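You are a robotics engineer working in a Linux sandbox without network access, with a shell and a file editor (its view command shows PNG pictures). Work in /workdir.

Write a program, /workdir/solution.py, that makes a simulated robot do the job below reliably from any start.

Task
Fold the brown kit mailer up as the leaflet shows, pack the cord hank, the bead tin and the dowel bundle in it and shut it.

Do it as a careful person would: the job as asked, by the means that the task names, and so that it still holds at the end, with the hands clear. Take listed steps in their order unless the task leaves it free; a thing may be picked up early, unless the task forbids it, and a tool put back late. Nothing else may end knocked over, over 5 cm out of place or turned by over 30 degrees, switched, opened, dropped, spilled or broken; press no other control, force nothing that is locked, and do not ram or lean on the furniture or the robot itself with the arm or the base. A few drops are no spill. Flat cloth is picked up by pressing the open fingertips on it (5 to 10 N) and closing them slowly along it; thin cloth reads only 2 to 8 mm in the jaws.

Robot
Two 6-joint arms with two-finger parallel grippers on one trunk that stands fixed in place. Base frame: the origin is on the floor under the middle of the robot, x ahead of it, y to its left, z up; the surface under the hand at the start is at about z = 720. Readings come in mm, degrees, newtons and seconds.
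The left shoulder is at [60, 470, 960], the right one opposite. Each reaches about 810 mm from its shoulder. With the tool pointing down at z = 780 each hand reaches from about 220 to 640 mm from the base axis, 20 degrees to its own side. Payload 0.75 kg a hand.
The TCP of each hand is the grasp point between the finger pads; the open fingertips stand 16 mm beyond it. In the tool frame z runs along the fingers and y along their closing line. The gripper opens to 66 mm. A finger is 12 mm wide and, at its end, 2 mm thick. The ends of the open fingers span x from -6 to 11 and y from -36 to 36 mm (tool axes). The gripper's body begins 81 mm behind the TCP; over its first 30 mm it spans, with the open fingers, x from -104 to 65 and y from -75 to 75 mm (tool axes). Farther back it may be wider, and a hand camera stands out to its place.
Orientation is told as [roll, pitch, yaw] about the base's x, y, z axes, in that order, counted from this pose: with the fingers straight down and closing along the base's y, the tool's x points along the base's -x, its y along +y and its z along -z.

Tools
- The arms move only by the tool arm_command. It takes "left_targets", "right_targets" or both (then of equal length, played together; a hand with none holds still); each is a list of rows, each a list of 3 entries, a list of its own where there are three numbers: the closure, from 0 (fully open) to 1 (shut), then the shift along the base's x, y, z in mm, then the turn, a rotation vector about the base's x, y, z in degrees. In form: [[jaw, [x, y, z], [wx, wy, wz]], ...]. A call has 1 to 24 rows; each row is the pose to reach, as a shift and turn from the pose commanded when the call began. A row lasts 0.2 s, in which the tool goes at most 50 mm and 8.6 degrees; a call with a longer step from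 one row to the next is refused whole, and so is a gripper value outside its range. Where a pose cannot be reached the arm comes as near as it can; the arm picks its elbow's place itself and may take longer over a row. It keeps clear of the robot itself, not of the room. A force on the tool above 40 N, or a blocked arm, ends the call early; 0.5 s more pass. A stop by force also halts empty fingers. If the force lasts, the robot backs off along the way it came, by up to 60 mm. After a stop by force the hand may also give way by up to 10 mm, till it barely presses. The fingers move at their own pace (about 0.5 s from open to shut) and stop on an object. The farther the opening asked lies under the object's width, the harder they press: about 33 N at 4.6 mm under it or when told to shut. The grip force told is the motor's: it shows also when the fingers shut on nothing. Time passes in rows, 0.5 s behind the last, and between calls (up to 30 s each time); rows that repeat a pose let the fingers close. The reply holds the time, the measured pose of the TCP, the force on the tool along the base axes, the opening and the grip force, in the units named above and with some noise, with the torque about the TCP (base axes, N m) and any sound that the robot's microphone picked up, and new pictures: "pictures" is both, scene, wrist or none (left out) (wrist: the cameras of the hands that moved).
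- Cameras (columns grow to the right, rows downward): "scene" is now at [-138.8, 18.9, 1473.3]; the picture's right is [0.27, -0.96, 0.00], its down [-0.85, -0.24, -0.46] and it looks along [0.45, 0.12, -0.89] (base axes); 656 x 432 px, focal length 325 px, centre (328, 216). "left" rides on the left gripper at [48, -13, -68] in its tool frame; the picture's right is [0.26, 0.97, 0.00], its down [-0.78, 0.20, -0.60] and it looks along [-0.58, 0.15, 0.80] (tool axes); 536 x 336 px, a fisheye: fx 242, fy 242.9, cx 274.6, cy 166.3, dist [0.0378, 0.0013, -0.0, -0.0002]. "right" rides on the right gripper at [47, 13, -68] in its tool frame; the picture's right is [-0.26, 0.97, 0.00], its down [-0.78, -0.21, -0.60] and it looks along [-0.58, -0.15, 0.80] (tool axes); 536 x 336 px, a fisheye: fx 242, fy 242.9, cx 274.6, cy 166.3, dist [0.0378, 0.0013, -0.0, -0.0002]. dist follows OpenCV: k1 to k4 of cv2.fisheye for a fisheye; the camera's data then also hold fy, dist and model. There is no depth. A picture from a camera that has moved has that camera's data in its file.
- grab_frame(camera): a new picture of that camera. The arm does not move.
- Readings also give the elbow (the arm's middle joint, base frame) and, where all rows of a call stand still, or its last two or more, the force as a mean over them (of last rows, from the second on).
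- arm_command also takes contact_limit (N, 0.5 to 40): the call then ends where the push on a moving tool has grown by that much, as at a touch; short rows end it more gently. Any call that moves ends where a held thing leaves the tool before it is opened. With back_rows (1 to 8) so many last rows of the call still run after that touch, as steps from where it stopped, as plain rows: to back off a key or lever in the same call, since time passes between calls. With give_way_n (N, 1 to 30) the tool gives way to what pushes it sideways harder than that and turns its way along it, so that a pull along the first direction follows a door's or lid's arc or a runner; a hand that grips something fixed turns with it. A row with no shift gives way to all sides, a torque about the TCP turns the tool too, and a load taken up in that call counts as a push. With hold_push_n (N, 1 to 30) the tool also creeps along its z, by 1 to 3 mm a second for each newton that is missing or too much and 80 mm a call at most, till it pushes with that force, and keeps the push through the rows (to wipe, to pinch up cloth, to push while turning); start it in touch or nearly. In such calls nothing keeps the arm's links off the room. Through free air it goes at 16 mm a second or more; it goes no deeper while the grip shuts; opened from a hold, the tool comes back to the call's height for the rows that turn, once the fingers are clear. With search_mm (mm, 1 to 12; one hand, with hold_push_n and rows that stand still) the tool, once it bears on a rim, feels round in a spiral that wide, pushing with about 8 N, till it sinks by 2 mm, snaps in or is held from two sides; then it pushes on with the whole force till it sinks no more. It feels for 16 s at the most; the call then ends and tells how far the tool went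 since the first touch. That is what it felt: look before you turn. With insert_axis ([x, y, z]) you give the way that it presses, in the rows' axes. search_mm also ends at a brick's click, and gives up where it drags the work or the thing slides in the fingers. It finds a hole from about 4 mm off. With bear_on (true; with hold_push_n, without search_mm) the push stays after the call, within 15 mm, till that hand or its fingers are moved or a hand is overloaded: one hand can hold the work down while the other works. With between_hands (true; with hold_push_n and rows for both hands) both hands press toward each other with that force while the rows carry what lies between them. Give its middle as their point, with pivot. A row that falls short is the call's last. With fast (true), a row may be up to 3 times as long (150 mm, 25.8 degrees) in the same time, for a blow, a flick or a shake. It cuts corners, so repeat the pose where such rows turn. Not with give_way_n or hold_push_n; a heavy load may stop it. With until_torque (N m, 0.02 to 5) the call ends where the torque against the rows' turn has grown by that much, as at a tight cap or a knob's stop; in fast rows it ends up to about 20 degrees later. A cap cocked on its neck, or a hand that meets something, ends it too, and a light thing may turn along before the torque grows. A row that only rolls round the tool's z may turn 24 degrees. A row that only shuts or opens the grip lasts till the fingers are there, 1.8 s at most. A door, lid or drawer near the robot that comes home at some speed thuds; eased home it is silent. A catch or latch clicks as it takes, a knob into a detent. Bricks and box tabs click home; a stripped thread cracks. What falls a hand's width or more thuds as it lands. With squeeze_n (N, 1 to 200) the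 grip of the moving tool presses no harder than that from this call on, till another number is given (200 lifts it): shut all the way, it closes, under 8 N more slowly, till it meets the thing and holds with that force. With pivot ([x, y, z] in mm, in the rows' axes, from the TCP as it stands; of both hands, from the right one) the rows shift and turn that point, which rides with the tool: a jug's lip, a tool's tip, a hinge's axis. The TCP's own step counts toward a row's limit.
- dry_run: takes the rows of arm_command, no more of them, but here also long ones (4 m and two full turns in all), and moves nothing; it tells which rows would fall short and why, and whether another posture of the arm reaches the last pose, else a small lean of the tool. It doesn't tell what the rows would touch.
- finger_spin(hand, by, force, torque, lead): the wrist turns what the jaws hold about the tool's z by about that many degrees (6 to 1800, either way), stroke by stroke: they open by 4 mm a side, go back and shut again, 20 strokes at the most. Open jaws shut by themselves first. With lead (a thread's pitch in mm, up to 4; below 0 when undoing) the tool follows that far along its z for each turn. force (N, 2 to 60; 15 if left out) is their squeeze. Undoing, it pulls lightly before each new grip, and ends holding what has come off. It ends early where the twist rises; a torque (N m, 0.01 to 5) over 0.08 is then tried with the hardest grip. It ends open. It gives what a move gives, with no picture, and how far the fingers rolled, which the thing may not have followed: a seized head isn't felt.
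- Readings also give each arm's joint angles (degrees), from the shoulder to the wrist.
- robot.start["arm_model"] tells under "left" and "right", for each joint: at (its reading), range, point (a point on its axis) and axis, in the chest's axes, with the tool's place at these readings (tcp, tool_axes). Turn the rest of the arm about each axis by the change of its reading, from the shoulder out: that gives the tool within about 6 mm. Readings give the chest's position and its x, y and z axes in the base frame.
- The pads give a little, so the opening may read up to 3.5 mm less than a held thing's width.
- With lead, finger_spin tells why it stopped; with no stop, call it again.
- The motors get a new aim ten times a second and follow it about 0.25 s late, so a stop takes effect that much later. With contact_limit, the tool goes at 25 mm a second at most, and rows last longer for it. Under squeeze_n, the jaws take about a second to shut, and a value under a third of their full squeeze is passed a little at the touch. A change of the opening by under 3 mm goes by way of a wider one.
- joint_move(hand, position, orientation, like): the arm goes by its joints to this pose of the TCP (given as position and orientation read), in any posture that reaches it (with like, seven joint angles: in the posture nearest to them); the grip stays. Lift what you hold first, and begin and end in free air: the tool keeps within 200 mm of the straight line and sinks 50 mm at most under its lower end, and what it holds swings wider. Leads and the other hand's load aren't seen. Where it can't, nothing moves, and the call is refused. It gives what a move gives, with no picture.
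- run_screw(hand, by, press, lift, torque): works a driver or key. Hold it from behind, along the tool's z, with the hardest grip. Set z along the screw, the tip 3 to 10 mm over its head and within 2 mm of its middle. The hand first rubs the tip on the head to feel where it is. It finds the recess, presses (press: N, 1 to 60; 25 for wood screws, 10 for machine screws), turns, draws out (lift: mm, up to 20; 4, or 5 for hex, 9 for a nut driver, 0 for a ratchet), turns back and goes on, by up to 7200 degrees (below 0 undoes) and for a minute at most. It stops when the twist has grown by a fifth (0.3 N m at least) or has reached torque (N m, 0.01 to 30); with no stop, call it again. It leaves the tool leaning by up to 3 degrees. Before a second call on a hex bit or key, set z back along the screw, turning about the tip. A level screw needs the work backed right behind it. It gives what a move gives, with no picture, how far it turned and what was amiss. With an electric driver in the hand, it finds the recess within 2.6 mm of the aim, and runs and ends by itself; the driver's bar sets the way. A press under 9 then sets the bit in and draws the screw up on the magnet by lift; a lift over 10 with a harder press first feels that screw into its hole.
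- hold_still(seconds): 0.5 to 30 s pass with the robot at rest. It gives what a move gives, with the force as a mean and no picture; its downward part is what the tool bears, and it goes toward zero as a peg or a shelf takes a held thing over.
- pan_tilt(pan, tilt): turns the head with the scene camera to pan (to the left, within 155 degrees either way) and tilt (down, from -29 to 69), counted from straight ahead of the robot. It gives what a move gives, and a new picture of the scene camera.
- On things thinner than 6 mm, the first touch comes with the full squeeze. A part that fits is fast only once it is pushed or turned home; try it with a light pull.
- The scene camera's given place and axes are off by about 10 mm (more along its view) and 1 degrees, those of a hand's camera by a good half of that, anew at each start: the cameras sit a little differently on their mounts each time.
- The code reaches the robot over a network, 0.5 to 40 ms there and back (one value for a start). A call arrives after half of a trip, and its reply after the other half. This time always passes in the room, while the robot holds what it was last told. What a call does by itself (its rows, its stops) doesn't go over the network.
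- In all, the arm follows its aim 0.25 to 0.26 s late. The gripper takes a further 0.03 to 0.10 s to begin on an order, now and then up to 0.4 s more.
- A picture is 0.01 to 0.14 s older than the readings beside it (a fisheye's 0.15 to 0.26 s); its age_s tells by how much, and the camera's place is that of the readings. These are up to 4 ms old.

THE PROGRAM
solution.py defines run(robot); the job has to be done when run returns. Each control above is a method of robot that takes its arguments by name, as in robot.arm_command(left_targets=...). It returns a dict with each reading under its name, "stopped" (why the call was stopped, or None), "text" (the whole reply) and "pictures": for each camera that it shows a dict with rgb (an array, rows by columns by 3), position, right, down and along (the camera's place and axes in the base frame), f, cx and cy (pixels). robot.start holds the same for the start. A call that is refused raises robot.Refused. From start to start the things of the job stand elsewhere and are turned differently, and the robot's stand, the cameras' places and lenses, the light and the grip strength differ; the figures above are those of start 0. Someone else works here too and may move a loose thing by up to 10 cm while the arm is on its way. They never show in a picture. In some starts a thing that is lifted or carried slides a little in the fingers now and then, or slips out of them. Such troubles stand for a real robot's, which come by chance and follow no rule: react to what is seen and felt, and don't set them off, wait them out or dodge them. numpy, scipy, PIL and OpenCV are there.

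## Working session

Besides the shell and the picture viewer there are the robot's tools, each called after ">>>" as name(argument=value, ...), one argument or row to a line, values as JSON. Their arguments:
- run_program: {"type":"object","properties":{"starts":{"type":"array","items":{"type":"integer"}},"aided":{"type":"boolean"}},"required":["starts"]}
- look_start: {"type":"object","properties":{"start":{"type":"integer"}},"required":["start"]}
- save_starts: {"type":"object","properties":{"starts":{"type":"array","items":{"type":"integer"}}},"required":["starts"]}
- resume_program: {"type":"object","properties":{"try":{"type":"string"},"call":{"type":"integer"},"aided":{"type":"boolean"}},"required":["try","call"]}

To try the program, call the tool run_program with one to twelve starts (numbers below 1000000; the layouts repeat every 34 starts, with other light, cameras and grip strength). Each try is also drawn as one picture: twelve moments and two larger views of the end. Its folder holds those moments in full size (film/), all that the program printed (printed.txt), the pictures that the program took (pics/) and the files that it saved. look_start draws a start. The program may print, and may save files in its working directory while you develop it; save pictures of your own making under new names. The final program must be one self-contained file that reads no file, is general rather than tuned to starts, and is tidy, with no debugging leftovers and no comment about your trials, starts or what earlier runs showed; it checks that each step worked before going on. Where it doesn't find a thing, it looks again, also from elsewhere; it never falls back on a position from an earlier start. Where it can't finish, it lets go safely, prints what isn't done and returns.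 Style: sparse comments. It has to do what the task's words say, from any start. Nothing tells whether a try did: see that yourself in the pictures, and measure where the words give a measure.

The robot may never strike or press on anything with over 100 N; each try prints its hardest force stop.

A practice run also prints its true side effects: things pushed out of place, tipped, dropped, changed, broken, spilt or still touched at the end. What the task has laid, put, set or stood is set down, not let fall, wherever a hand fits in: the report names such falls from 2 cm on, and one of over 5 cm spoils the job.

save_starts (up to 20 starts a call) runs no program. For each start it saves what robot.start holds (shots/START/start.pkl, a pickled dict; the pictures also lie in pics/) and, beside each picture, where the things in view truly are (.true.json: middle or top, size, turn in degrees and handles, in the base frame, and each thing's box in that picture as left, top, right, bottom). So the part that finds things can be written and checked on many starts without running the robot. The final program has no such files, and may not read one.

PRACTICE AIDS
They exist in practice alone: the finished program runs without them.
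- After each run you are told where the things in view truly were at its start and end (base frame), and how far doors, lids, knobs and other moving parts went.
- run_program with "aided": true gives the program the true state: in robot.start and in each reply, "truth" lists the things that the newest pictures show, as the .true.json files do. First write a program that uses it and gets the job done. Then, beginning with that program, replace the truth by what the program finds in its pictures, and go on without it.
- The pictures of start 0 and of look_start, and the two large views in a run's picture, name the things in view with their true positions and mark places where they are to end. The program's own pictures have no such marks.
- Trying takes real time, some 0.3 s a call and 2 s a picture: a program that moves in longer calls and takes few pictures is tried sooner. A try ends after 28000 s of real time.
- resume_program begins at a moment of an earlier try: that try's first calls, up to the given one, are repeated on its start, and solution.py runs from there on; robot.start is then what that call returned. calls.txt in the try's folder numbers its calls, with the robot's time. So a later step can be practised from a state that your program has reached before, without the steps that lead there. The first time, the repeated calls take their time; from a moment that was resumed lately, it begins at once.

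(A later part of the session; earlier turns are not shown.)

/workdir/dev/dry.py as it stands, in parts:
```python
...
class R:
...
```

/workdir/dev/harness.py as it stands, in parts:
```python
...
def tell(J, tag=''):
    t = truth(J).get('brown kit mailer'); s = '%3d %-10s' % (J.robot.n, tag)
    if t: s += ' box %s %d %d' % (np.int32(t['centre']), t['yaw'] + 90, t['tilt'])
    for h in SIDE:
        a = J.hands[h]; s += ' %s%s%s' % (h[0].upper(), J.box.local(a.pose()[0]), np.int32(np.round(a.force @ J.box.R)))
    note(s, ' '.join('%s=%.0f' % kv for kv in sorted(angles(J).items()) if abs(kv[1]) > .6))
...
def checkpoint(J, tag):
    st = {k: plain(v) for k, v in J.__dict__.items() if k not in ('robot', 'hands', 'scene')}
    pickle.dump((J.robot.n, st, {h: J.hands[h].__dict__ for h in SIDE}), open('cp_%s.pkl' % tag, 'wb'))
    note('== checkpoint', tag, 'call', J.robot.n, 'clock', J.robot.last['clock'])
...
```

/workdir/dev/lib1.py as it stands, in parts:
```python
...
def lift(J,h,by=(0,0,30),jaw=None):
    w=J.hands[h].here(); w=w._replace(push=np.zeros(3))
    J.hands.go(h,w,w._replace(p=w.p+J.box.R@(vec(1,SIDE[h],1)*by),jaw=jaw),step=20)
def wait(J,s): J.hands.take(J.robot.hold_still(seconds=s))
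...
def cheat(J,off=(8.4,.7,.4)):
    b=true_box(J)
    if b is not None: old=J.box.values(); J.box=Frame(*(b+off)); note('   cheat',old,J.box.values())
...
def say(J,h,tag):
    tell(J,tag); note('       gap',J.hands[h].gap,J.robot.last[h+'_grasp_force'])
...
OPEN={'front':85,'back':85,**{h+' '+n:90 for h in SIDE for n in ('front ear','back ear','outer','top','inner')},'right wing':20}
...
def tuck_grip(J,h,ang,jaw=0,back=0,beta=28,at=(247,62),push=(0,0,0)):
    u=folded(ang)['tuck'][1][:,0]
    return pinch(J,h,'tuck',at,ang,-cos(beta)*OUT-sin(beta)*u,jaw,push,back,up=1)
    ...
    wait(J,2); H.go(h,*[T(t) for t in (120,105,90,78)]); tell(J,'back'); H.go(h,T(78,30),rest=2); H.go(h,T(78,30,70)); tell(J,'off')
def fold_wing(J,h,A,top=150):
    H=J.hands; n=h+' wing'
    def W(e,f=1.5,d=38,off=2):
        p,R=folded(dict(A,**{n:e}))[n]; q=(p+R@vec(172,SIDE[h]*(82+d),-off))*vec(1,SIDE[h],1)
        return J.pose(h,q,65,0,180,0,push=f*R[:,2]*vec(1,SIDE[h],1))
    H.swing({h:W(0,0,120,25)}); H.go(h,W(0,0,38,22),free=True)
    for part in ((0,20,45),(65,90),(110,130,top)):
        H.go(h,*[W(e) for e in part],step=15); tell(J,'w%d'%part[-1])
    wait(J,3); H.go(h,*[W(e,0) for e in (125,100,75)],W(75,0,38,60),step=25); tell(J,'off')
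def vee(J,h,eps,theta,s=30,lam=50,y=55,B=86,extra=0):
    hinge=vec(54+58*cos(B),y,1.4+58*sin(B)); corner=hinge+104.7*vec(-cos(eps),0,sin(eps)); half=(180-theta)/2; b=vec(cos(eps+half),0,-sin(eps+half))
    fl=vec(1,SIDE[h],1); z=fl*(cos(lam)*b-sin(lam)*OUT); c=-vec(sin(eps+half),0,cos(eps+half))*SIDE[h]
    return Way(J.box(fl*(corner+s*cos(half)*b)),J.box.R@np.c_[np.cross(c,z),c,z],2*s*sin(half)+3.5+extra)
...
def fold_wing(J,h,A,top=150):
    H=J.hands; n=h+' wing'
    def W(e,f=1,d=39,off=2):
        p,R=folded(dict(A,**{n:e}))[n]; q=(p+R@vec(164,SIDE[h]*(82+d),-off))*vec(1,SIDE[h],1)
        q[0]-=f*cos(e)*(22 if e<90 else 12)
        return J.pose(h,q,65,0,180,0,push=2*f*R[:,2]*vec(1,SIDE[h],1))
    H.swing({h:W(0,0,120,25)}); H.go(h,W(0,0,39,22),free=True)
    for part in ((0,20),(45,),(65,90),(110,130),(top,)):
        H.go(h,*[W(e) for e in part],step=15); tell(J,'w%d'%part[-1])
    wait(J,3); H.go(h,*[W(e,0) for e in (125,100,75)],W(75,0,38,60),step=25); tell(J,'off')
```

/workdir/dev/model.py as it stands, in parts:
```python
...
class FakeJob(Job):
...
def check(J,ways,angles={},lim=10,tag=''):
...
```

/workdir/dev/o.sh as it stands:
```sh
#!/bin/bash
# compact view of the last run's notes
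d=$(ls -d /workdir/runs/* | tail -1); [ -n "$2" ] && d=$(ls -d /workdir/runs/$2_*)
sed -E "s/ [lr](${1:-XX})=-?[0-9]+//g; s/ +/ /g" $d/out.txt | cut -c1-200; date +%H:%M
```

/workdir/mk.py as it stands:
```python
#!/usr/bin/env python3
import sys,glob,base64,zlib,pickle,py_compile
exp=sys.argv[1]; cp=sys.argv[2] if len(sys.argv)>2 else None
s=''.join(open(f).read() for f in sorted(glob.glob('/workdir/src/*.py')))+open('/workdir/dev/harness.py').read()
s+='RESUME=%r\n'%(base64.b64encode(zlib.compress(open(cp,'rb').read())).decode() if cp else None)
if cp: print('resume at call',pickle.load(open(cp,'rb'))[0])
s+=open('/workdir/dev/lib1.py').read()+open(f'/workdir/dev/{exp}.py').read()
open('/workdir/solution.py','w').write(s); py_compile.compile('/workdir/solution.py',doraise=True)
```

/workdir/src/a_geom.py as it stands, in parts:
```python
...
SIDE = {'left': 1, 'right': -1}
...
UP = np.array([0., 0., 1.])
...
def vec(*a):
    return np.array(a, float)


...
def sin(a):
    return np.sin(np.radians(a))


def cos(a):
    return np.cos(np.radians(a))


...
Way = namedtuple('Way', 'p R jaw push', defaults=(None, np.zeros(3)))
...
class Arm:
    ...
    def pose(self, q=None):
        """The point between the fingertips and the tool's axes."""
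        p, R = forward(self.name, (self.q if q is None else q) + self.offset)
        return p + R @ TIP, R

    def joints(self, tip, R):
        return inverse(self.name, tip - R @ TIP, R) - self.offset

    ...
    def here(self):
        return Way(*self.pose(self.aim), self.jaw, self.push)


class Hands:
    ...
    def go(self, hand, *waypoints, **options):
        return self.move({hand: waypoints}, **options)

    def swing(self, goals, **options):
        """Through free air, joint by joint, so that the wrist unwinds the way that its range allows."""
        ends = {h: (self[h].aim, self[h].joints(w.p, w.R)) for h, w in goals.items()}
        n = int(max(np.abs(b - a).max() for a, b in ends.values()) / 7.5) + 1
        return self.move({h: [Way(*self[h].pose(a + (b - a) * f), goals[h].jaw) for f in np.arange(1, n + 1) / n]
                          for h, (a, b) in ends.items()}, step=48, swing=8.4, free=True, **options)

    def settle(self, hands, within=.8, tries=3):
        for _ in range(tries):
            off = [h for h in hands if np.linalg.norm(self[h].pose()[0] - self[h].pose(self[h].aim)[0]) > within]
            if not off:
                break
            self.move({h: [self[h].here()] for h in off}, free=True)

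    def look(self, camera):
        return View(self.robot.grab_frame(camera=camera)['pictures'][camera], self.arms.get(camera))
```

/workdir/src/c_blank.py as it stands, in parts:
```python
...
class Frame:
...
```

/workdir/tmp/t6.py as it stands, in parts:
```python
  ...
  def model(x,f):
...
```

```bash
cd /workdir; cat > tmp/t1.py <<'E'
exec(open('/workdir/dev/model.py').read()); exec(open('/workdir/dev/lib1.py').read())
J=FakeJob(Frame(400,5,0))
A=dict(OPEN,back=86,front=86); A['right wing']=0
for lean in (25,35,45):
 for roll in (90,-90):
  print(lean,roll)
  for z,jaw in ((90,30),(40,30),(40,3)):
    w=J.pose('right',(-57,-25,z),lean,4,roll,jaw); check(J,{'right':w},A,tag='  %s'%J.hands['right'].joints(w.p,w.R),lim=8)
  for th in (75,105,135):
    a=dict(A,tuck=th); check(J,{'right':w,'left':tuck_grip(J,'left',a,3,0,21)},a,tag='   t%d'%th,lim=14)
print('vee')
A['left wing']=A['right wing']=88
for lam in (35,42,50,60):
  for yaw in (-10,0,12):
    J=FakeJob(Frame(395,5,yaw)); print(lam,yaw,[ (J.hands['left'].joints(*vee(J,'left',e,110,lam=lam)[:2])[[1,3,4,5]]).round() for e in (95,45,19)])
E
python3 tmp/t1.py | sed 's/ f.\/front [0-9]*//g; s/|l .*|hh/|hh/; s/array//g' | cut -c1-200
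```

```text
25 90
  [ 57.   38.3  82.1  16.4  37.3 -43.3] |r m29
  [ 57.   43.8  82.8  19.2  31.4 -46.6] |r m23
  [ 57.   43.8  82.8  19.2  31.4 -46.6] |r m23
   t75 |r m23 rail/tuck 9 |hh 40
   t105 |r m23 rail/tuck 3 |hh 41
   t135 |r m23 rail/tuck 14 |hh 55
25 -90
  [ 56.6  37.7  83.9  17.1  36.3 135.6] |r m28
  [ 56.6  43.3  84.5  20.1  30.4 132. ] |r m22
  [ 56.6  43.3  84.5  20.1  30.4 132. ] |r m22
   t75 |r m22 rail/tuck 14 |hh 65
   t105 |r m22 rail/tuck 4 |hh 62
   t135 |r m22 rail/tuck 14 |hh 63
35 90
  [ 54.8  35.9  90.9  38.   26.4 -64.4] |r m18
  [ 54.8  42.   91.   47.4  21.8 -74.7] |r m14
  [ 54.8  42.   91.   47.4  21.8 -74.7] |r m14
   t75 |r m14 r+/front 12 r-/front 10 cam/front 11 |hh 65
   t105 |r m14 r+/front 12 r-/front 10 rail/tuck 4 cam/front 11 |hh 68
   t135 |r m14 r+/front 12 r-/front 10 rail/tuck 14 cam/front 11 |hh 71
35 -90
  [ 54.4  35.6  92.4  39.8  25.6 113.3] |r m18
  [ 54.4  41.9  92.4  49.9  21.2 102.3] |r m13
  [ 54.4  41.9  92.4  49.9  21.2 102.3] |r m13 r+/front 8
   t75 |r m13 r+/front 8 r-/front 9 |hh 75
   t105 |r m13 r+/front 8 r-/front 9 rail/tuck 4 |hh 71
   t135 |r m13 r+/front 8 r-/front 9 rail/tuck 14 |hh 74
45 90
  [  52.6   35.3   97.9   74.8   22.7 -101.2] |r m15
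  [  52.6   42.1   97.2   89.7   21.9 -117.3] |r m14 cam/front 0 cam/rfrontear 7 cam/router 8
  [  52.6   42.1   97.2   89.7   21.9 -117.3] |r m14 r+/front 7 r-/front 3 cam/front 0 cam/rfrontear 7 cam/router 8
   t75 |r m14 r+/front 7 r-/front 3 cam/front 0 cam/rfrontear 7 cam/router 8 cam/rtop 9 cam/rinner 9 |hh 83
   t105 |r m14 r+/front 7 r-/front 3 rail/tuck 5 cam/front 0 cam/rfrontear 7 cam/router 8 cam/rtop 9 cam/rinner 9 |hh 85
   t135 |r m14 r+/front 7 r-/front 3 rail/tuck 14 cam/front 0 cam/rfrontear 7 cam/router 8 cam/rtop 9 cam/rinner 9 |hh 88
45 -90
  [52.2 35.5 99.  77.5 22.7 75.7] |r m15
  [52.2 42.4 98.2 92.3 22.2 59.6] |r m14
  [52.2 42.4 98.2 92.3 22.2 59.6] |r m14 r+/front 1 r-/front 6
   t75 |r m14 r+/front 1 r-/front 6 house/router 13 house/rtop 13 |hh 86
   t105 |r m14 r+/front 1 r-/front 6 rail/tuck 8 house/router 13 house/rtop 13 |hh 82
   t135 |r m14 r+/front 1 r-/front 6 house/router 13 house/rtop 13 |hh 85
vee
35 -10 [([ 75.,  50., 109., 134.]), ([29., 50., 33., 79.]), ([ 30., 151.,  19., -32.])]
35 0 [([ 57.,  49.,  90., 126.]), ([26., 50., 24., 88.]), ([  29., -170.,   18.,  -58.])]
35 12 [([ 45.,  54.,  75., 124.]), ([ 24.,  40.,  14., 112.]), ([  30., -129.,   22.,  -85.])]
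42 -10 [([ 67.,  53.,  99., 126.]), ([30., 66., 36., 62.]), ([ 32., 139.,  28., -24.])]
42 0 [([ 53.,  55.,  84., 120.]), ([27., 74., 25., 63.]), ([ 30., 169.,  26., -41.])]
42 12 [([ 42.,  61.,  69., 117.]), ([24., 89., 13., 61.]), ([  31., -155.,   27.,  -61.])]
50 -10 [([ 60.,  59.,  90., 118.]), ([32., 80., 41., 47.]), ([ 35., 131.,  39., -21.])]
50 0 [([ 50.,  63.,  78., 112.]), ([28., 94., 32., 42.]), ([ 33., 155.,  37., -32.])]
50 12 [([ 40.,  71.,  65., 107.]), ([ 25., 121.,  22.,  28.]), ([  33., -174.,   36.,  -46.])]
60 -10 [([ 56.,  68.,  84., 108.]), ([36., 91., 50., 34.]), ([ 40., 123.,  51., -18.])]
60 0 [([ 47.,  74.,  73., 102.]), ([ 32., 108.,  43.,  26.]), ([ 38., 144.,  50., -27.])]
60 12 [([39., 86., 62., 94.]), ([ 29., 134.,  37.,  13.]), ([ 37., 170.,  49., -37.])]
```

```bash
cd /workdir; cat >> dev/lib1.py <<'E'
def grab_wall(J,h):
    H=J.hands; P=J.pose
    def G(z,jaw,y=-25,f=0): return P(h,(-57,y,z),28,4,-90,jaw,push=(0,0,-f))
    H.swing({h:G(120,30,150)}); H.go(h,G(100,30,10),G(72,30,-10),free=True); H.settle([h]); H.go(h,G(39,30),free=True); H.go(h,G(39,0),rest=3,squeeze_n=33); H.go(h,G(39,0,f=15)); say(J,h,'grabbed')
def drop_wall(J,h):
    H=J.hands; w=H[h].here()._replace(push=np.zeros(3)); H.go(h,w,w._replace(jaw=26),rest=2); H.go(h,w._replace(p=w.p-60*w.R[:,2],jaw=26),J.pose(h,(-60,170,130),28,4,-90,26))
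E
sed -i 's/def fold_wing(J,h,A,top=150)/def fold_wing(J,h,A,top=135)/; s/(22 if e<90 else 12)/(22 if e<90 else 6)/; s/(110,130),(top,)/(110,125),(top,)/; s/s=30,lam=50/s=30,lam=60/' dev/lib1.py
./mk.py x23 runs/057_start14/cp_packed.pkl;  python3 dev/dry.py | tail -3
```

```text
resume at call 282
        ~~~~~~~^^^^^^^^^
AttributeError: 'R' object has no attribute 'grab_frame'
```

>>> resume_program(
  try="057_start14",
  call=282,
  aided=true,
)

```text
start 14: the program ran to its end; ended at 626 s after 79 calls; force stops 0; side effects: none; picture: runs/060_start14/film.png
truly, at the start (base frame, mm): brown kit mailer middle [343.0, 16.0, 721.0], turned -91.0 degrees; cord hank middle [587.0, 211.0, 730.0], turned -115.0 degrees; brown kit mailer inside top [347.0, 16.0, 723.0], turned -91.0 degrees; bead tin middle [462.0, 215.0, 730.0], turned 17.0 degrees; dowel bundle middle [479.0, -205.0, 728.0], turned -31.0 degrees; brown kit mailer right back ear middle [423.0, -99.0, 721.0], turned to 0.0 degrees (shut 90.0, open 0.0); brown kit mailer right outer wall middle [341.0, -107.0, 721.0], turned to -0.0 degrees (shut 90.0, open 0.0); brown kit mailer right wall top middle [340.0, -139.0, 721.0], turned to 0.0 degrees (shut 90.0, open 0.0); brown kit mailer right inner wall middle [339.0, -171.0, 721.0], turned to 0.0 degrees (shut 90.0, open 0.0); brown kit mailer right lid wing middle [506.0, -91.0, 721.0], turned to 0.0 degrees (shut 90.0, open 0.0); brown kit mailer back wall middle [427.0, 14.0, 721.0], turned to -0.0 degrees (shut 90.0, open 0.0); brown kit mailer right front ear middle [259.0, -96.0, 721.0], turned to -0.0 degrees (shut 90.0, open 0.0); brown kit mailer left wall top middle [347.0, 171.0, 721.0], turned to 0.0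 degrees (shut 90.0, open 0.0); brown kit mailer left inner wall middle [347.0, 202.0, 721.0], turned to 0.0 degrees (shut 90.0, open 0.0); brown kit mailer left outer wall middle [346.0, 138.0, 721.0], turned to -0.0 degrees (shut 90.0, open 0.0); brown kit mailer lid middle [508.0, 12.0, 721.0], turned to -0.0 degrees (shut 90.0, open 0.0)
truly, at the end (base frame, mm): brown kit mailer middle [398.0, 11.0, 721.0], turned -97.0 degrees; cord hank middle [587.0, 211.0, 730.0], turned -115.0 degrees; brown kit mailer inside top [402.0, 11.0, 723.0], turned -97.0 degrees; bead tin middle [430.0, 45.0, 733.0], turned 121.0 degrees; dowel bundle middle [389.0, 9.0, 731.0], turned 86.0 degrees; brown kit mailer left wall top middle [409.0, 101.0, 779.0], turned to 93.5 degrees (shut 90.0, open 0.0); brown kit mailer left front ear middle [377.0, 105.0, 751.0], turned to 89.4 degrees (shut 90.0, open 0.0); brown kit mailer left outer wall middle [410.0, 104.0, 751.0], turned to 89.5 degrees (shut 90.0, open 0.0); brown kit mailer tuck flap middle [344.0, 18.0, 824.0], turned to 68.3 degrees (shut 90.0, open 0.0); brown kit mailer lid middle [408.0, 10.0, 809.0], turned to 54.3 degrees (shut 90.0, open 0.0); brown kit mailer front wall middle [342.0, 18.0, 750.0], turned to 85.0 degrees (shut 90.0, open 0.0); yellow cord peg middle [377.0, 367.0, 730.0], turned -90.0 degrees; brown kit mailer back wall middle [451.0, 5.0, 751.0], turned to 91.3 degrees (shut 90.0, open 0.0); brown kit mailer right lid wing middle [386.0, -70.0, 792.0], turned to 88.0 degrees (shut 90.0, open 0.0); brown kit mailer right wall top middle [388.0, -78.0, 779.0], turned to 93.8 degrees (shut 90.0, open 0.0); brown kit mailer right outer wall middle [387.0, -82.0, 751.0], turned to 89.5 degrees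 (shut 90.0, open 0.0)
truly, parts that move: brown kit mailer right back ear turns from 90 (shut) to 0 (open) degrees: 0 at the start, 0 to 89.4 on the way, 89.4 at the end; brown kit mailer right outer wall turns from 90 (shut) to 0 (open) degrees: -0 at the start, -0 to 89.5 on the way, 89.5 at the end; brown kit mailer right wall top turns from 90 (shut) to 0 (open) degrees: 0 at the start, 0 to 93.8 on the way, 93.8 at the end; brown kit mailer right inner wall turns from 90 (shut) to 0 (open) degrees: 0 at the start, 0 to 91.7 on the way, 91.7 at the end; brown kit mailer right lid wing turns from 90 (shut) to 0 (open) degrees: 0 at the start, 0 to 145.9 on the way, 88 at the end; brown kit mailer back wall turns from 90 (shut) to 0 (open) degrees: -0 at the start, -0 to 91.3 on the way, 91.3 at the end; brown kit mailer right front ear turns from 90 (shut) to 0 (open) degrees: -0 at the start, -0 to 89.4 on the way, 89.4 at the end; brown kit mailer left wall top turns from 90 (shut) to 0 (open) degrees: 0 at the start, 0 to 93.6 on the way, 93.5 at the end
```

```bash
cd /workdir; dev/o.sh 'BE|FE|I|O|T' | grep -v gap
```

```text
 cheat [417.4 8.7 3.4] [417.4 8.7 3.4]
290 grabbed box [415 8 722] 1 0 L[-58.5 276.1 212.3][ 2 -1 -2] R[-52.9 25.2 42.7][-1 -3 22] B=84 F=84
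297 pinched box [415 8 722] 1 0 L[ 75.6 60.7 193.6][-5 3 3] R[-53.2 25.5 42.7][-1 -2 21] F=84 Lid=2 Tuck=-3
298 t45 box [416 8 721] 1 0 L[ 47.8 60.1 189. ][ 6 -6 -1] R[-53.1 25.5 42.7][ 0 -1 21] F=84 Lid=6 Tuck=35
299 t90 box [416 8 721] 1 0 L[ 36.9 60. 168.6][ 0 -4 7] R[-53.1 25.6 42.7][ 0 -1 22] F=84 Lid=5 Tuck=82
300 t135 box [416 9 721] 1 0 L[ 46.1 60.7 144.4][-5 1 7] R[-53. 25.6 42.7][-1 -3 22] F=84 Lid=3 Tuck=130
302 back box [416 9 721] 1 0 L[ 38.2 60.7 173.9][-1 -5 -1] R[-53.1 25.8 42.6][ 0 0 21] F=84 Lid=5 Tuck=72
304 off box [416 9 722] 1 0 L[ 20. 131.4 177.8][ 6 -4 -8] R[-53. 25.8 42.6][-1 -2 21] B=84 F=84
308 w20 box [415 9 725] 1 4 L[ 35.7 121.9 109.8][10 -2 -8] R[-53.6 26. 42.4][-1 -2 22] B=88 F=87 lW=34
309 w45 box [415 9 725] 1 4 L[ 24.7 112.8 111.8][10 -2 -8] R[-53.7 26. 42.4][-1 -2 20] B=88 F=87 lW=52
310 w90 box [415 9 724] 1 2 L[ 24.9 84.4 114. ][-7 6 4] R[-52.5 25.8 42.5][ 1 1 18] B=88 F=87 Lid=-1 Tuck=72 lW=92
311 w125 box [415 9 722] 1 0 L[ 37.6 66. 111.7][-6 7 4] R[-52.2 25.6 42.5][ 0 0 18] B=88 F=85 Lid=-4 Tuck=72 lW=128
312 w135 box [415 9 722] 1 0 L[ 41.2 59.9 111.5][-8 6 4] R[-52.2 25.6 42.5][ 0 0 18] B=88 F=85 Lid=-4 Tuck=72 lW=141
314 off box [415 9 722] 1 0 L[ 46.1 153.6 111.5][ 6 -4 -7] R[-52.2 25.6 42.4][ 0 0 18] B=88 F=85 lW=80
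 cheat [417.4 8.7 3.4] [423.4 9.7 1.4]
324 grabbed box [421 6 722] 3 0 L[-53.5 -29. 45.3][ 1 2 23] R[ -58.4 -171.8 136.1][ 4 3 -4] B=88 F=85
327 w20 box [421 6 722] 3 1 L[-53.7 -29.2 45.2][ 0 1 23] R[ 35.6 -120.4 110.5][10 2 -7] B=88 F=85 rW=47
328 w45 box [421 6 722] 3 1 L[-53.9 -29.3 45. ][ 0 2 24] R[ 24.3 -110.8 111.5][10 2 -7] B=88 F=85 rW=64
329 w90 box [421 6 721] 3 0 L[-53.2 -29.2 45.1][ 1 0 20] R[ 25.3 -83.5 115.7][-7 -6 4] B=88 F=85 Lid=-2 Tuck=72 rW=98
330 w125 box [421 6 721] 3 0 L[-53.1 -29.2 45.1][ 0 0 21] R[ 36. -63.6 114.1][-8 -5 4] B=88 F=85 Lid=-3 Tuck=72 rW=133
331 w135 box [421 6 721] 3 0 L[-53.1 -29.2 45.1][ 0 1 21] R[ 42.4 -59.3 113.8][-9 -6 3] B=88 F=85 Lid=-4 Tuck=72 rW=145
333 off box [422 6 722] 3 0 L[-53.1 -29.2 45.1][ 0 1 22] R[ 48.1 -153.6 110.9][ 7 3 -7] B=88 F=85 rW=83
 cheat [423.4 9.7 1.4] [430.4 6.7 3.4]
338 flaps box [422 6 721] 3 0 L[-51.4 282.1 202. ][ 2 -2 -6] R[ -83.4 -268.4 200.5][ 9 2 -1] lW=80 rW=83
== checkpoint flaps call 338 clock 583.2
345 vee box [422 6 721] 3 0 L[ 48.3 52.2 159.7][-2 1 2] R[ -84.6 -269.3 200.9][ 5 2 -1] B=88 F=85 Lid=-1 Tuck=72 lW=80 rW=83
346 e85 box [421 6 721] 4 0 L[ 32.7 54.5 150.4][10 -7 -2] R[ -84.7 -269.3 200.9][ 6 2 -2] B=88 F=85 Lid=9 Tuck=96 lW=80 rW=83
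347 e70 box [415 6 721] 5 0 L[ 12.3 57.4 142. ][10 -6 -4] R[ -84.8 -269.3 201. ][ 5 2 -2] B=91 F=85 Lid=10 Tuck=115 lW=80 rW=82
348 e55 box [414 6 722] 5 0 L[ -6.6 57.1 132.8][ 8 -5 0] R[ -84.8 -269.3 201.1][ 4 2 -2] B=91 F=85 Lid=22 Tuck=117 lW=80 rW=82
349 e42 box [397 10 721] -5 0 L[-17.4 56.8 121.4][ 3 -3 2] R[ -85.3 -269.2 201.2][ 5 3 -2] B=91 F=85 Lid=26 Tuck=129 lW=82 rW=82
350 e32 box [397 9 721] -5 0 L[-20.5 56.1 115.3][ 1 0 16] R[ -85.4 -269.2 201.3][ 4 1 -1] B=91 F=85 Lid=30 Tuck=132 lW=83 rW=83
351 e19 box [398 7 722] -6 0 L[-22.5 50.1 116.5][-7 9 36] R[ -85.4 -269.2 201.3][5 2 0] B=91 F=85 Lid=32 Tuck=133 lW=85 rW=84
== checkpoint vee call 351 clock 601.9
352 L19 box [399 9 721] -7 0 L[-38.6 57.1 85.3][ 2 0 -3] R[ -85.5 -269.3 201.4][ 4 2 -1] B=91 F=85 Lid=59 Tuck=115 lW=88 rW=88
353 L16 box [398 10 721] -7 0 L[-47.4 59.7 86.5][-1 1 -1] R[ -85.6 -269.3 201.4][ 5 1 -1] B=91 F=85 Lid=63 Tuck=87 lW=88 rW=88
354 L8 box [398 10 721] -6 0 L[-50.7 61.7 78.2][-4 3 7] R[ -85.6 -269.3 201.5][ 4 2 -1] B=91 F=85 Lid=76 Tuck=74 lW=89 rW=89
355 L0 box [398 10 721] -6 0 L[-49.5 60.6 71.6][-2 2 12] R[ -85.6 -269.3 201.5][ 3 1 -2] B=91 F=85 Lid=82 Tuck=54 lW=89 rW=89
356 L0 box [398 10 721] -6 0 L[-50.4 60. 69.4][-2 2 17] R[ -85.7 -269.4 201.5][3 2 0] B=91 F=85 Lid=84 Tuck=41 lW=89 rW=89
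359 off box [398 11 721] -7 0 L[-47.3 177.3 157.4][ 7 -4 -7] R[ -85.4 -269.5 201.9][ 2 2 -1] B=91 F=85 Lid=54 Tuck=68 lW=88
361 later box [398 11 721] -7 0 L[-48.9 177.6 158.1][ 5 -3 -6] R[ -85.5 -269.5 202.3][ 2 1 -1] B=91 F=85 Lid=54 Tuck=68 lW=88
== checkpoint shut call 361 clock 625.6
20:34
```

```bash
cd /workdir; cat > dev/x24.py <<'E'
def main(J):
    H=J.hands; P=J.pose; h='left'; cheat(J)
    B=91
    w=vee(J,h,35,68,extra=12,B=B); H.swing({h:w._replace(p=w.p-70*w.R[:,2]+10*UP)}); H.go(h,w._replace(p=w.p-30*w.R[:,2]+5*UP),free=True); H.settle([h]); H.go(h,w); tell(J,'vee')
    for e,t in ((38,90),(36,110),(28,110),(19,110)):
        H.go(h,vee(J,h,e,t,B=91),step=10); say(J,h,'e%d'%e)
    checkpoint(J,'vee')
    def L(e,pitch,jaw,f=0):
        w=vee(J,h,55-pitch,110); w=w._replace(jaw=jaw); p=J.box(vec(53-74*cos(e)+1.4*sin(e),55*SIDE[h],60+74*sin(e)+1.4*cos(e)))
        return Way(p-w.R[:,1]*np.sign(w.R[:,1]@J.box.R[:,0])*jaw/2,w.R,jaw,vec(0,0,-f))
    for a in ((18,25,50,1),(15,10,64,2),(8,0,64,3),(0,0,64,5),(0,0,64,12),(0,0,64,18)):
        H.go(h,L(*a),step=8); say(J,h,'L%d'%a[0])
    wait(J,3); H.go(h,L(0,0,64),L(25,0,64),step=10); lift(J,h,(0,120,60)); tell(J,'off'); wait(J,10); H.look('scene'); tell(J,'later'); checkpoint(J,'shut')
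E
./mk.py x24 runs/060_start14/cp_shut.pkl
```

```text
resume at call 361
```

>>> resume_program(
  try="060_start14",
  call=361,
  aided=true,
)

```text
start 14: the program ran to its end; ended at 657 s after 21 calls; force stops 0; side effects: none; picture: runs/061_start14/film.png
truly, at the start (base frame, mm): brown kit mailer middle [343.0, 16.0, 721.0], turned -91.0 degrees; cord hank middle [587.0, 211.0, 730.0], turned -115.0 degrees; brown kit mailer inside top [347.0, 16.0, 723.0], turned -91.0 degrees; bead tin middle [462.0, 215.0, 730.0], turned 17.0 degrees; dowel bundle middle [479.0, -205.0, 728.0], turned -31.0 degrees; brown kit mailer right back ear middle [423.0, -99.0, 721.0], turned to 0.0 degrees (shut 90.0, open 0.0); brown kit mailer right outer wall middle [341.0, -107.0, 721.0], turned to -0.0 degrees (shut 90.0, open 0.0); brown kit mailer right wall top middle [340.0, -139.0, 721.0], turned to 0.0 degrees (shut 90.0, open 0.0); brown kit mailer right inner wall middle [339.0, -171.0, 721.0], turned to 0.0 degrees (shut 90.0, open 0.0); brown kit mailer right lid wing middle [506.0, -91.0, 721.0], turned to 0.0 degrees (shut 90.0, open 0.0); brown kit mailer back wall middle [427.0, 14.0, 721.0], turned to -0.0 degrees (shut 90.0, open 0.0); brown kit mailer right front ear middle [259.0, -96.0, 721.0], turned to -0.0 degrees (shut 90.0, open 0.0); brown kit mailer left wall top middle [347.0, 171.0, 721.0], turned to 0.0 degrees (shut 90.0, open 0.0); brown kit mailer left inner wall middle [347.0, 202.0, 721.0], turned to 0.0 degrees (shut 90.0, open 0.0); brown kit mailer left outer wall middle [346.0, 138.0, 721.0], turned to -0.0 degrees (shut 90.0, open 0.0); brown kit mailer lid middle [508.0, 12.0, 721.0], turned to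 -0.0 degrees (shut 90.0, open 0.0)
truly, at the end (base frame, mm): brown kit mailer middle [410.0, 11.0, 721.0], turned -102.0 degrees; cord hank middle [587.0, 211.0, 730.0], turned -115.0 degrees; brown kit mailer inside top [414.0, 10.0, 723.0], turned -102.0 degrees; bead tin middle [445.0, 43.0, 733.0], turned 116.0 degrees; dowel bundle middle [401.0, 10.0, 731.0], turned 80.0 degrees; brown kit mailer left wall top middle [429.0, 99.0, 779.0], turned to 93.5 degrees (shut 90.0, open 0.0); brown kit mailer left front ear middle [397.0, 106.0, 751.0], turned to 89.4 degrees (shut 90.0, open 0.0); brown kit mailer left outer wall middle [430.0, 103.0, 751.0], turned to 89.5 degrees (shut 90.0, open 0.0); brown kit mailer left inner wall middle [428.0, 96.0, 751.0], turned to 85.8 degrees (shut 90.0, open 0.0); brown kit mailer tuck flap middle [351.0, 24.0, 839.0], turned to 27.7 degrees (shut 90.0, open 0.0); brown kit mailer lid middle [419.0, 9.0, 808.0], turned to 55.4 degrees (shut 90.0, open 0.0); brown kit mailer front wall middle [356.0, 23.0, 750.0], turned to 85.8 degrees (shut 90.0, open 0.0); yellow cord peg middle [377.0, 367.0, 730.0], turned -90.0 degrees; brown kit mailer right lid wing middle [390.0, -69.0, 791.0], turned to 88.0 degrees (shut 90.0, open 0.0); brown kit mailer right wall top middle [392.0, -77.0, 779.0], turned to 93.8 degrees (shut 90.0, open 0.0); brown kit mailer back wall middle [463.0, 0.0, 751.0], turned to 91.3 degrees (shut 90.0, open 0.0)
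truly, parts that move: brown kit mailer right back ear turns from 90 (shut) to 0 (open) degrees: 0 at the start, 0 to 89.4 on the way, 89.4 at the end; brown kit mailer right outer wall turns from 90 (shut) to 0 (open) degrees: -0 at the start, -0 to 89.5 on the way, 89.5 at the end; brown kit mailer right wall top turns from 90 (shut) to 0 (open) degrees: 0 at the start, 0 to 93.8 on the way, 93.8 at the end; brown kit mailer right inner wall turns from 90 (shut) to 0 (open) degrees: 0 at the start, 0 to 91.7 on the way, 91.7 at the end; brown kit mailer right lid wing turns from 90 (shut) to 0 (open) degrees: 0 at the start, 0 to 145.9 on the way, 88 at the end; brown kit mailer back wall turns from 90 (shut) to 0 (open) degrees: -0 at the start, -0 to 91.3 on the way, 91.3 at the end; brown kit mailer right front ear turns from 90 (shut) to 0 (open) degrees: -0 at the start, -0 to 89.4 on the way, 89.4 at the end; brown kit mailer left wall top turns from 90 (shut) to 0 (open) degrees: 0 at the start, 0 to 93.6 on the way, 93.5 at the end
```

```bash
cd /workdir; dev/o.sh 'BE|FE|I|O|T' | grep -v gap
```

```text
 cheat [430.4 6.7 3.4] [406.4 11.7 -6.6]
367 vee box [398 11 721] -7 0 L[-35.3 54.9 102.8][-6 3 4] R[ -13. -282.6 202.4][ 1 1 -1] B=91 F=85 Lid=55 Tuck=68 lW=88 rW=88
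368 e38 box [402 11 721] -8 0 L[-30.7 55.4 99.6][ 7 -4 -6] R[ -13. -282.6 202.4][ 1 1 -1] B=91 F=85 Lid=60 Tuck=80 lW=88 rW=88
369 e36 box [410 10 721] -12 0 L[-26.9 57.5 93.3][ 5 -2 -4] R[ -13. -282.6 202.4][1 1 0] B=91 F=85 Lid=65 Tuck=81 lW=88 rW=88
370 e28 box [411 10 721] -12 0 L[-30.7 58.1 84.7][ 1 -2 5] R[ -13. -282.6 202.5][1 1 0] B=91 F=85 Lid=70 Tuck=80 lW=88 rW=88
371 e19 box [411 10 721] -12 0 L[-34.2 58.6 74.7][1 0 8] R[ -13. -282.6 202.5][ 1 2 -1] B=91 F=87 Lid=75 Tuck=79 lW=88 rW=88
== checkpoint vee call 371 clock 634.1
372 L18 box [411 10 721] -12 0 L[-39.7 60.3 71.2][ 0 1 -4] R[ -13. -282.6 202.5][0 1 0] B=91 F=87 Lid=78 Tuck=72 lW=89 rW=89
373 L15 box [411 10 721] -12 0 L[-49.5 59. 73.9][-1 0 -2] R[ -13. -282.6 202.5][1 1 0] B=91 F=87 Lid=80 Tuck=68 lW=89 rW=89
374 L8 box [411 10 721] -12 0 L[-50.1 57.7 73.6][-4 2 9] R[ -13. -282.6 202.6][ 2 1 -1] B=91 F=87 Lid=83 Tuck=52 lW=89 rW=89
375 L0 box [411 10 721] -12 0 L[-47.1 55.6 69.5][-2 3 16] R[ -13. -282.6 202.6][1 1 0] B=91 F=87 Lid=85 Tuck=36 lW=89 rW=89
376 L0 box [411 10 721] -12 0 L[-47.5 55.4 68.1][ 0 0 18] R[ -13. -282.6 202.6][0 1 0] B=91 F=87 Lid=86 Tuck=28 lW=89 rW=89
377 L0 box [411 10 721] -12 0 L[-49.2 56.2 65.5][ 1 0 23] R[ -13. -282.6 202.6][1 0 0] B=91 F=86 Lid=88 Tuck=5 lW=89
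380 off box [410 11 721] -12 0 L[-45.6 172.7 153.1][ 8 -2 -7] R[ -13.1 -282.6 202.7][0 0 0] F=86 Lid=55 Tuck=28 lW=88 rW=88
382 later box [410 11 721] -12 0 L[-47.2 173. 154.7][ 6 -2 -6] R[ -13.1 -282.6 202.9][1 0 0] F=86 Lid=55 Tuck=28 lW=88 rW=88
== checkpoint shut call 382 clock 657.3
20:37
```

```bash
cd /workdir; ls; wc -l src/*.py dev/*.py; cat mk.py
```

```text
__pycache__
build.sh
dev
mk.py
pics
runs
shots
solution.py
src
start0
tmp
  255 src/a_geom.py
   81 src/b_view.py
  168 src/c_blank.py
   73 src/c_panels.py
   60 src/d_job.py
   57 dev/base.py
   28 dev/dry.py
   24 dev/e1.py
   31 dev/e2.py
   40 dev/flatfit.py
   47 dev/hands.py
   60 dev/harness.py
    7 dev/lg.py
  171 dev/lib1.py
  101 dev/model.py
   10 dev/ps.py
   19 dev/x1.py
   20 dev/x10.py
   15 dev/x11.py
   19 dev/x12.py
   16 dev/x13.py
   16 dev/x14.py
   16 dev/x15.py
   22 dev/x16.py
   21 dev/x17.py
   25 dev/x18.py
   20 dev/x19.py
   21 dev/x2.py
    6 dev/x20.py
   10 dev/x21.py
   13 dev/x22.py
   18 dev/x23.py
   13 dev/x24.py
   14 dev/x3.py
   20 dev/x4.py
   25 dev/x5.py
   16 dev/x6.py
   29 dev/x7.py
   25 dev/x8.py
   29 dev/x9.py
 1661 total
#!/usr/bin/env python3
import sys,glob,base64,zlib,pickle,py_compile
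exp=sys.argv[1]; cp=sys.argv[2] if len(sys.argv)>2 else None
s=''.join(open(f).read() for f in sorted(glob.glob('/workdir/src/*.py')))+open('/workdir/dev/harness.py').read()
s+='RESUME=%r\n'%(base64.b64encode(zlib.compress(open(cp,'rb').read())).decode() if cp else None)
if cp: print('resume at call',pickle.load(open(cp,'rb'))[0])
s+=open('/workdir/dev/lib1.py').read()+open(f'/workdir/dev/{exp}.py').read()
open('/workdir/solution.py','w').write(s); py_compile.compile('/workdir/solution.py',doraise=True)
```

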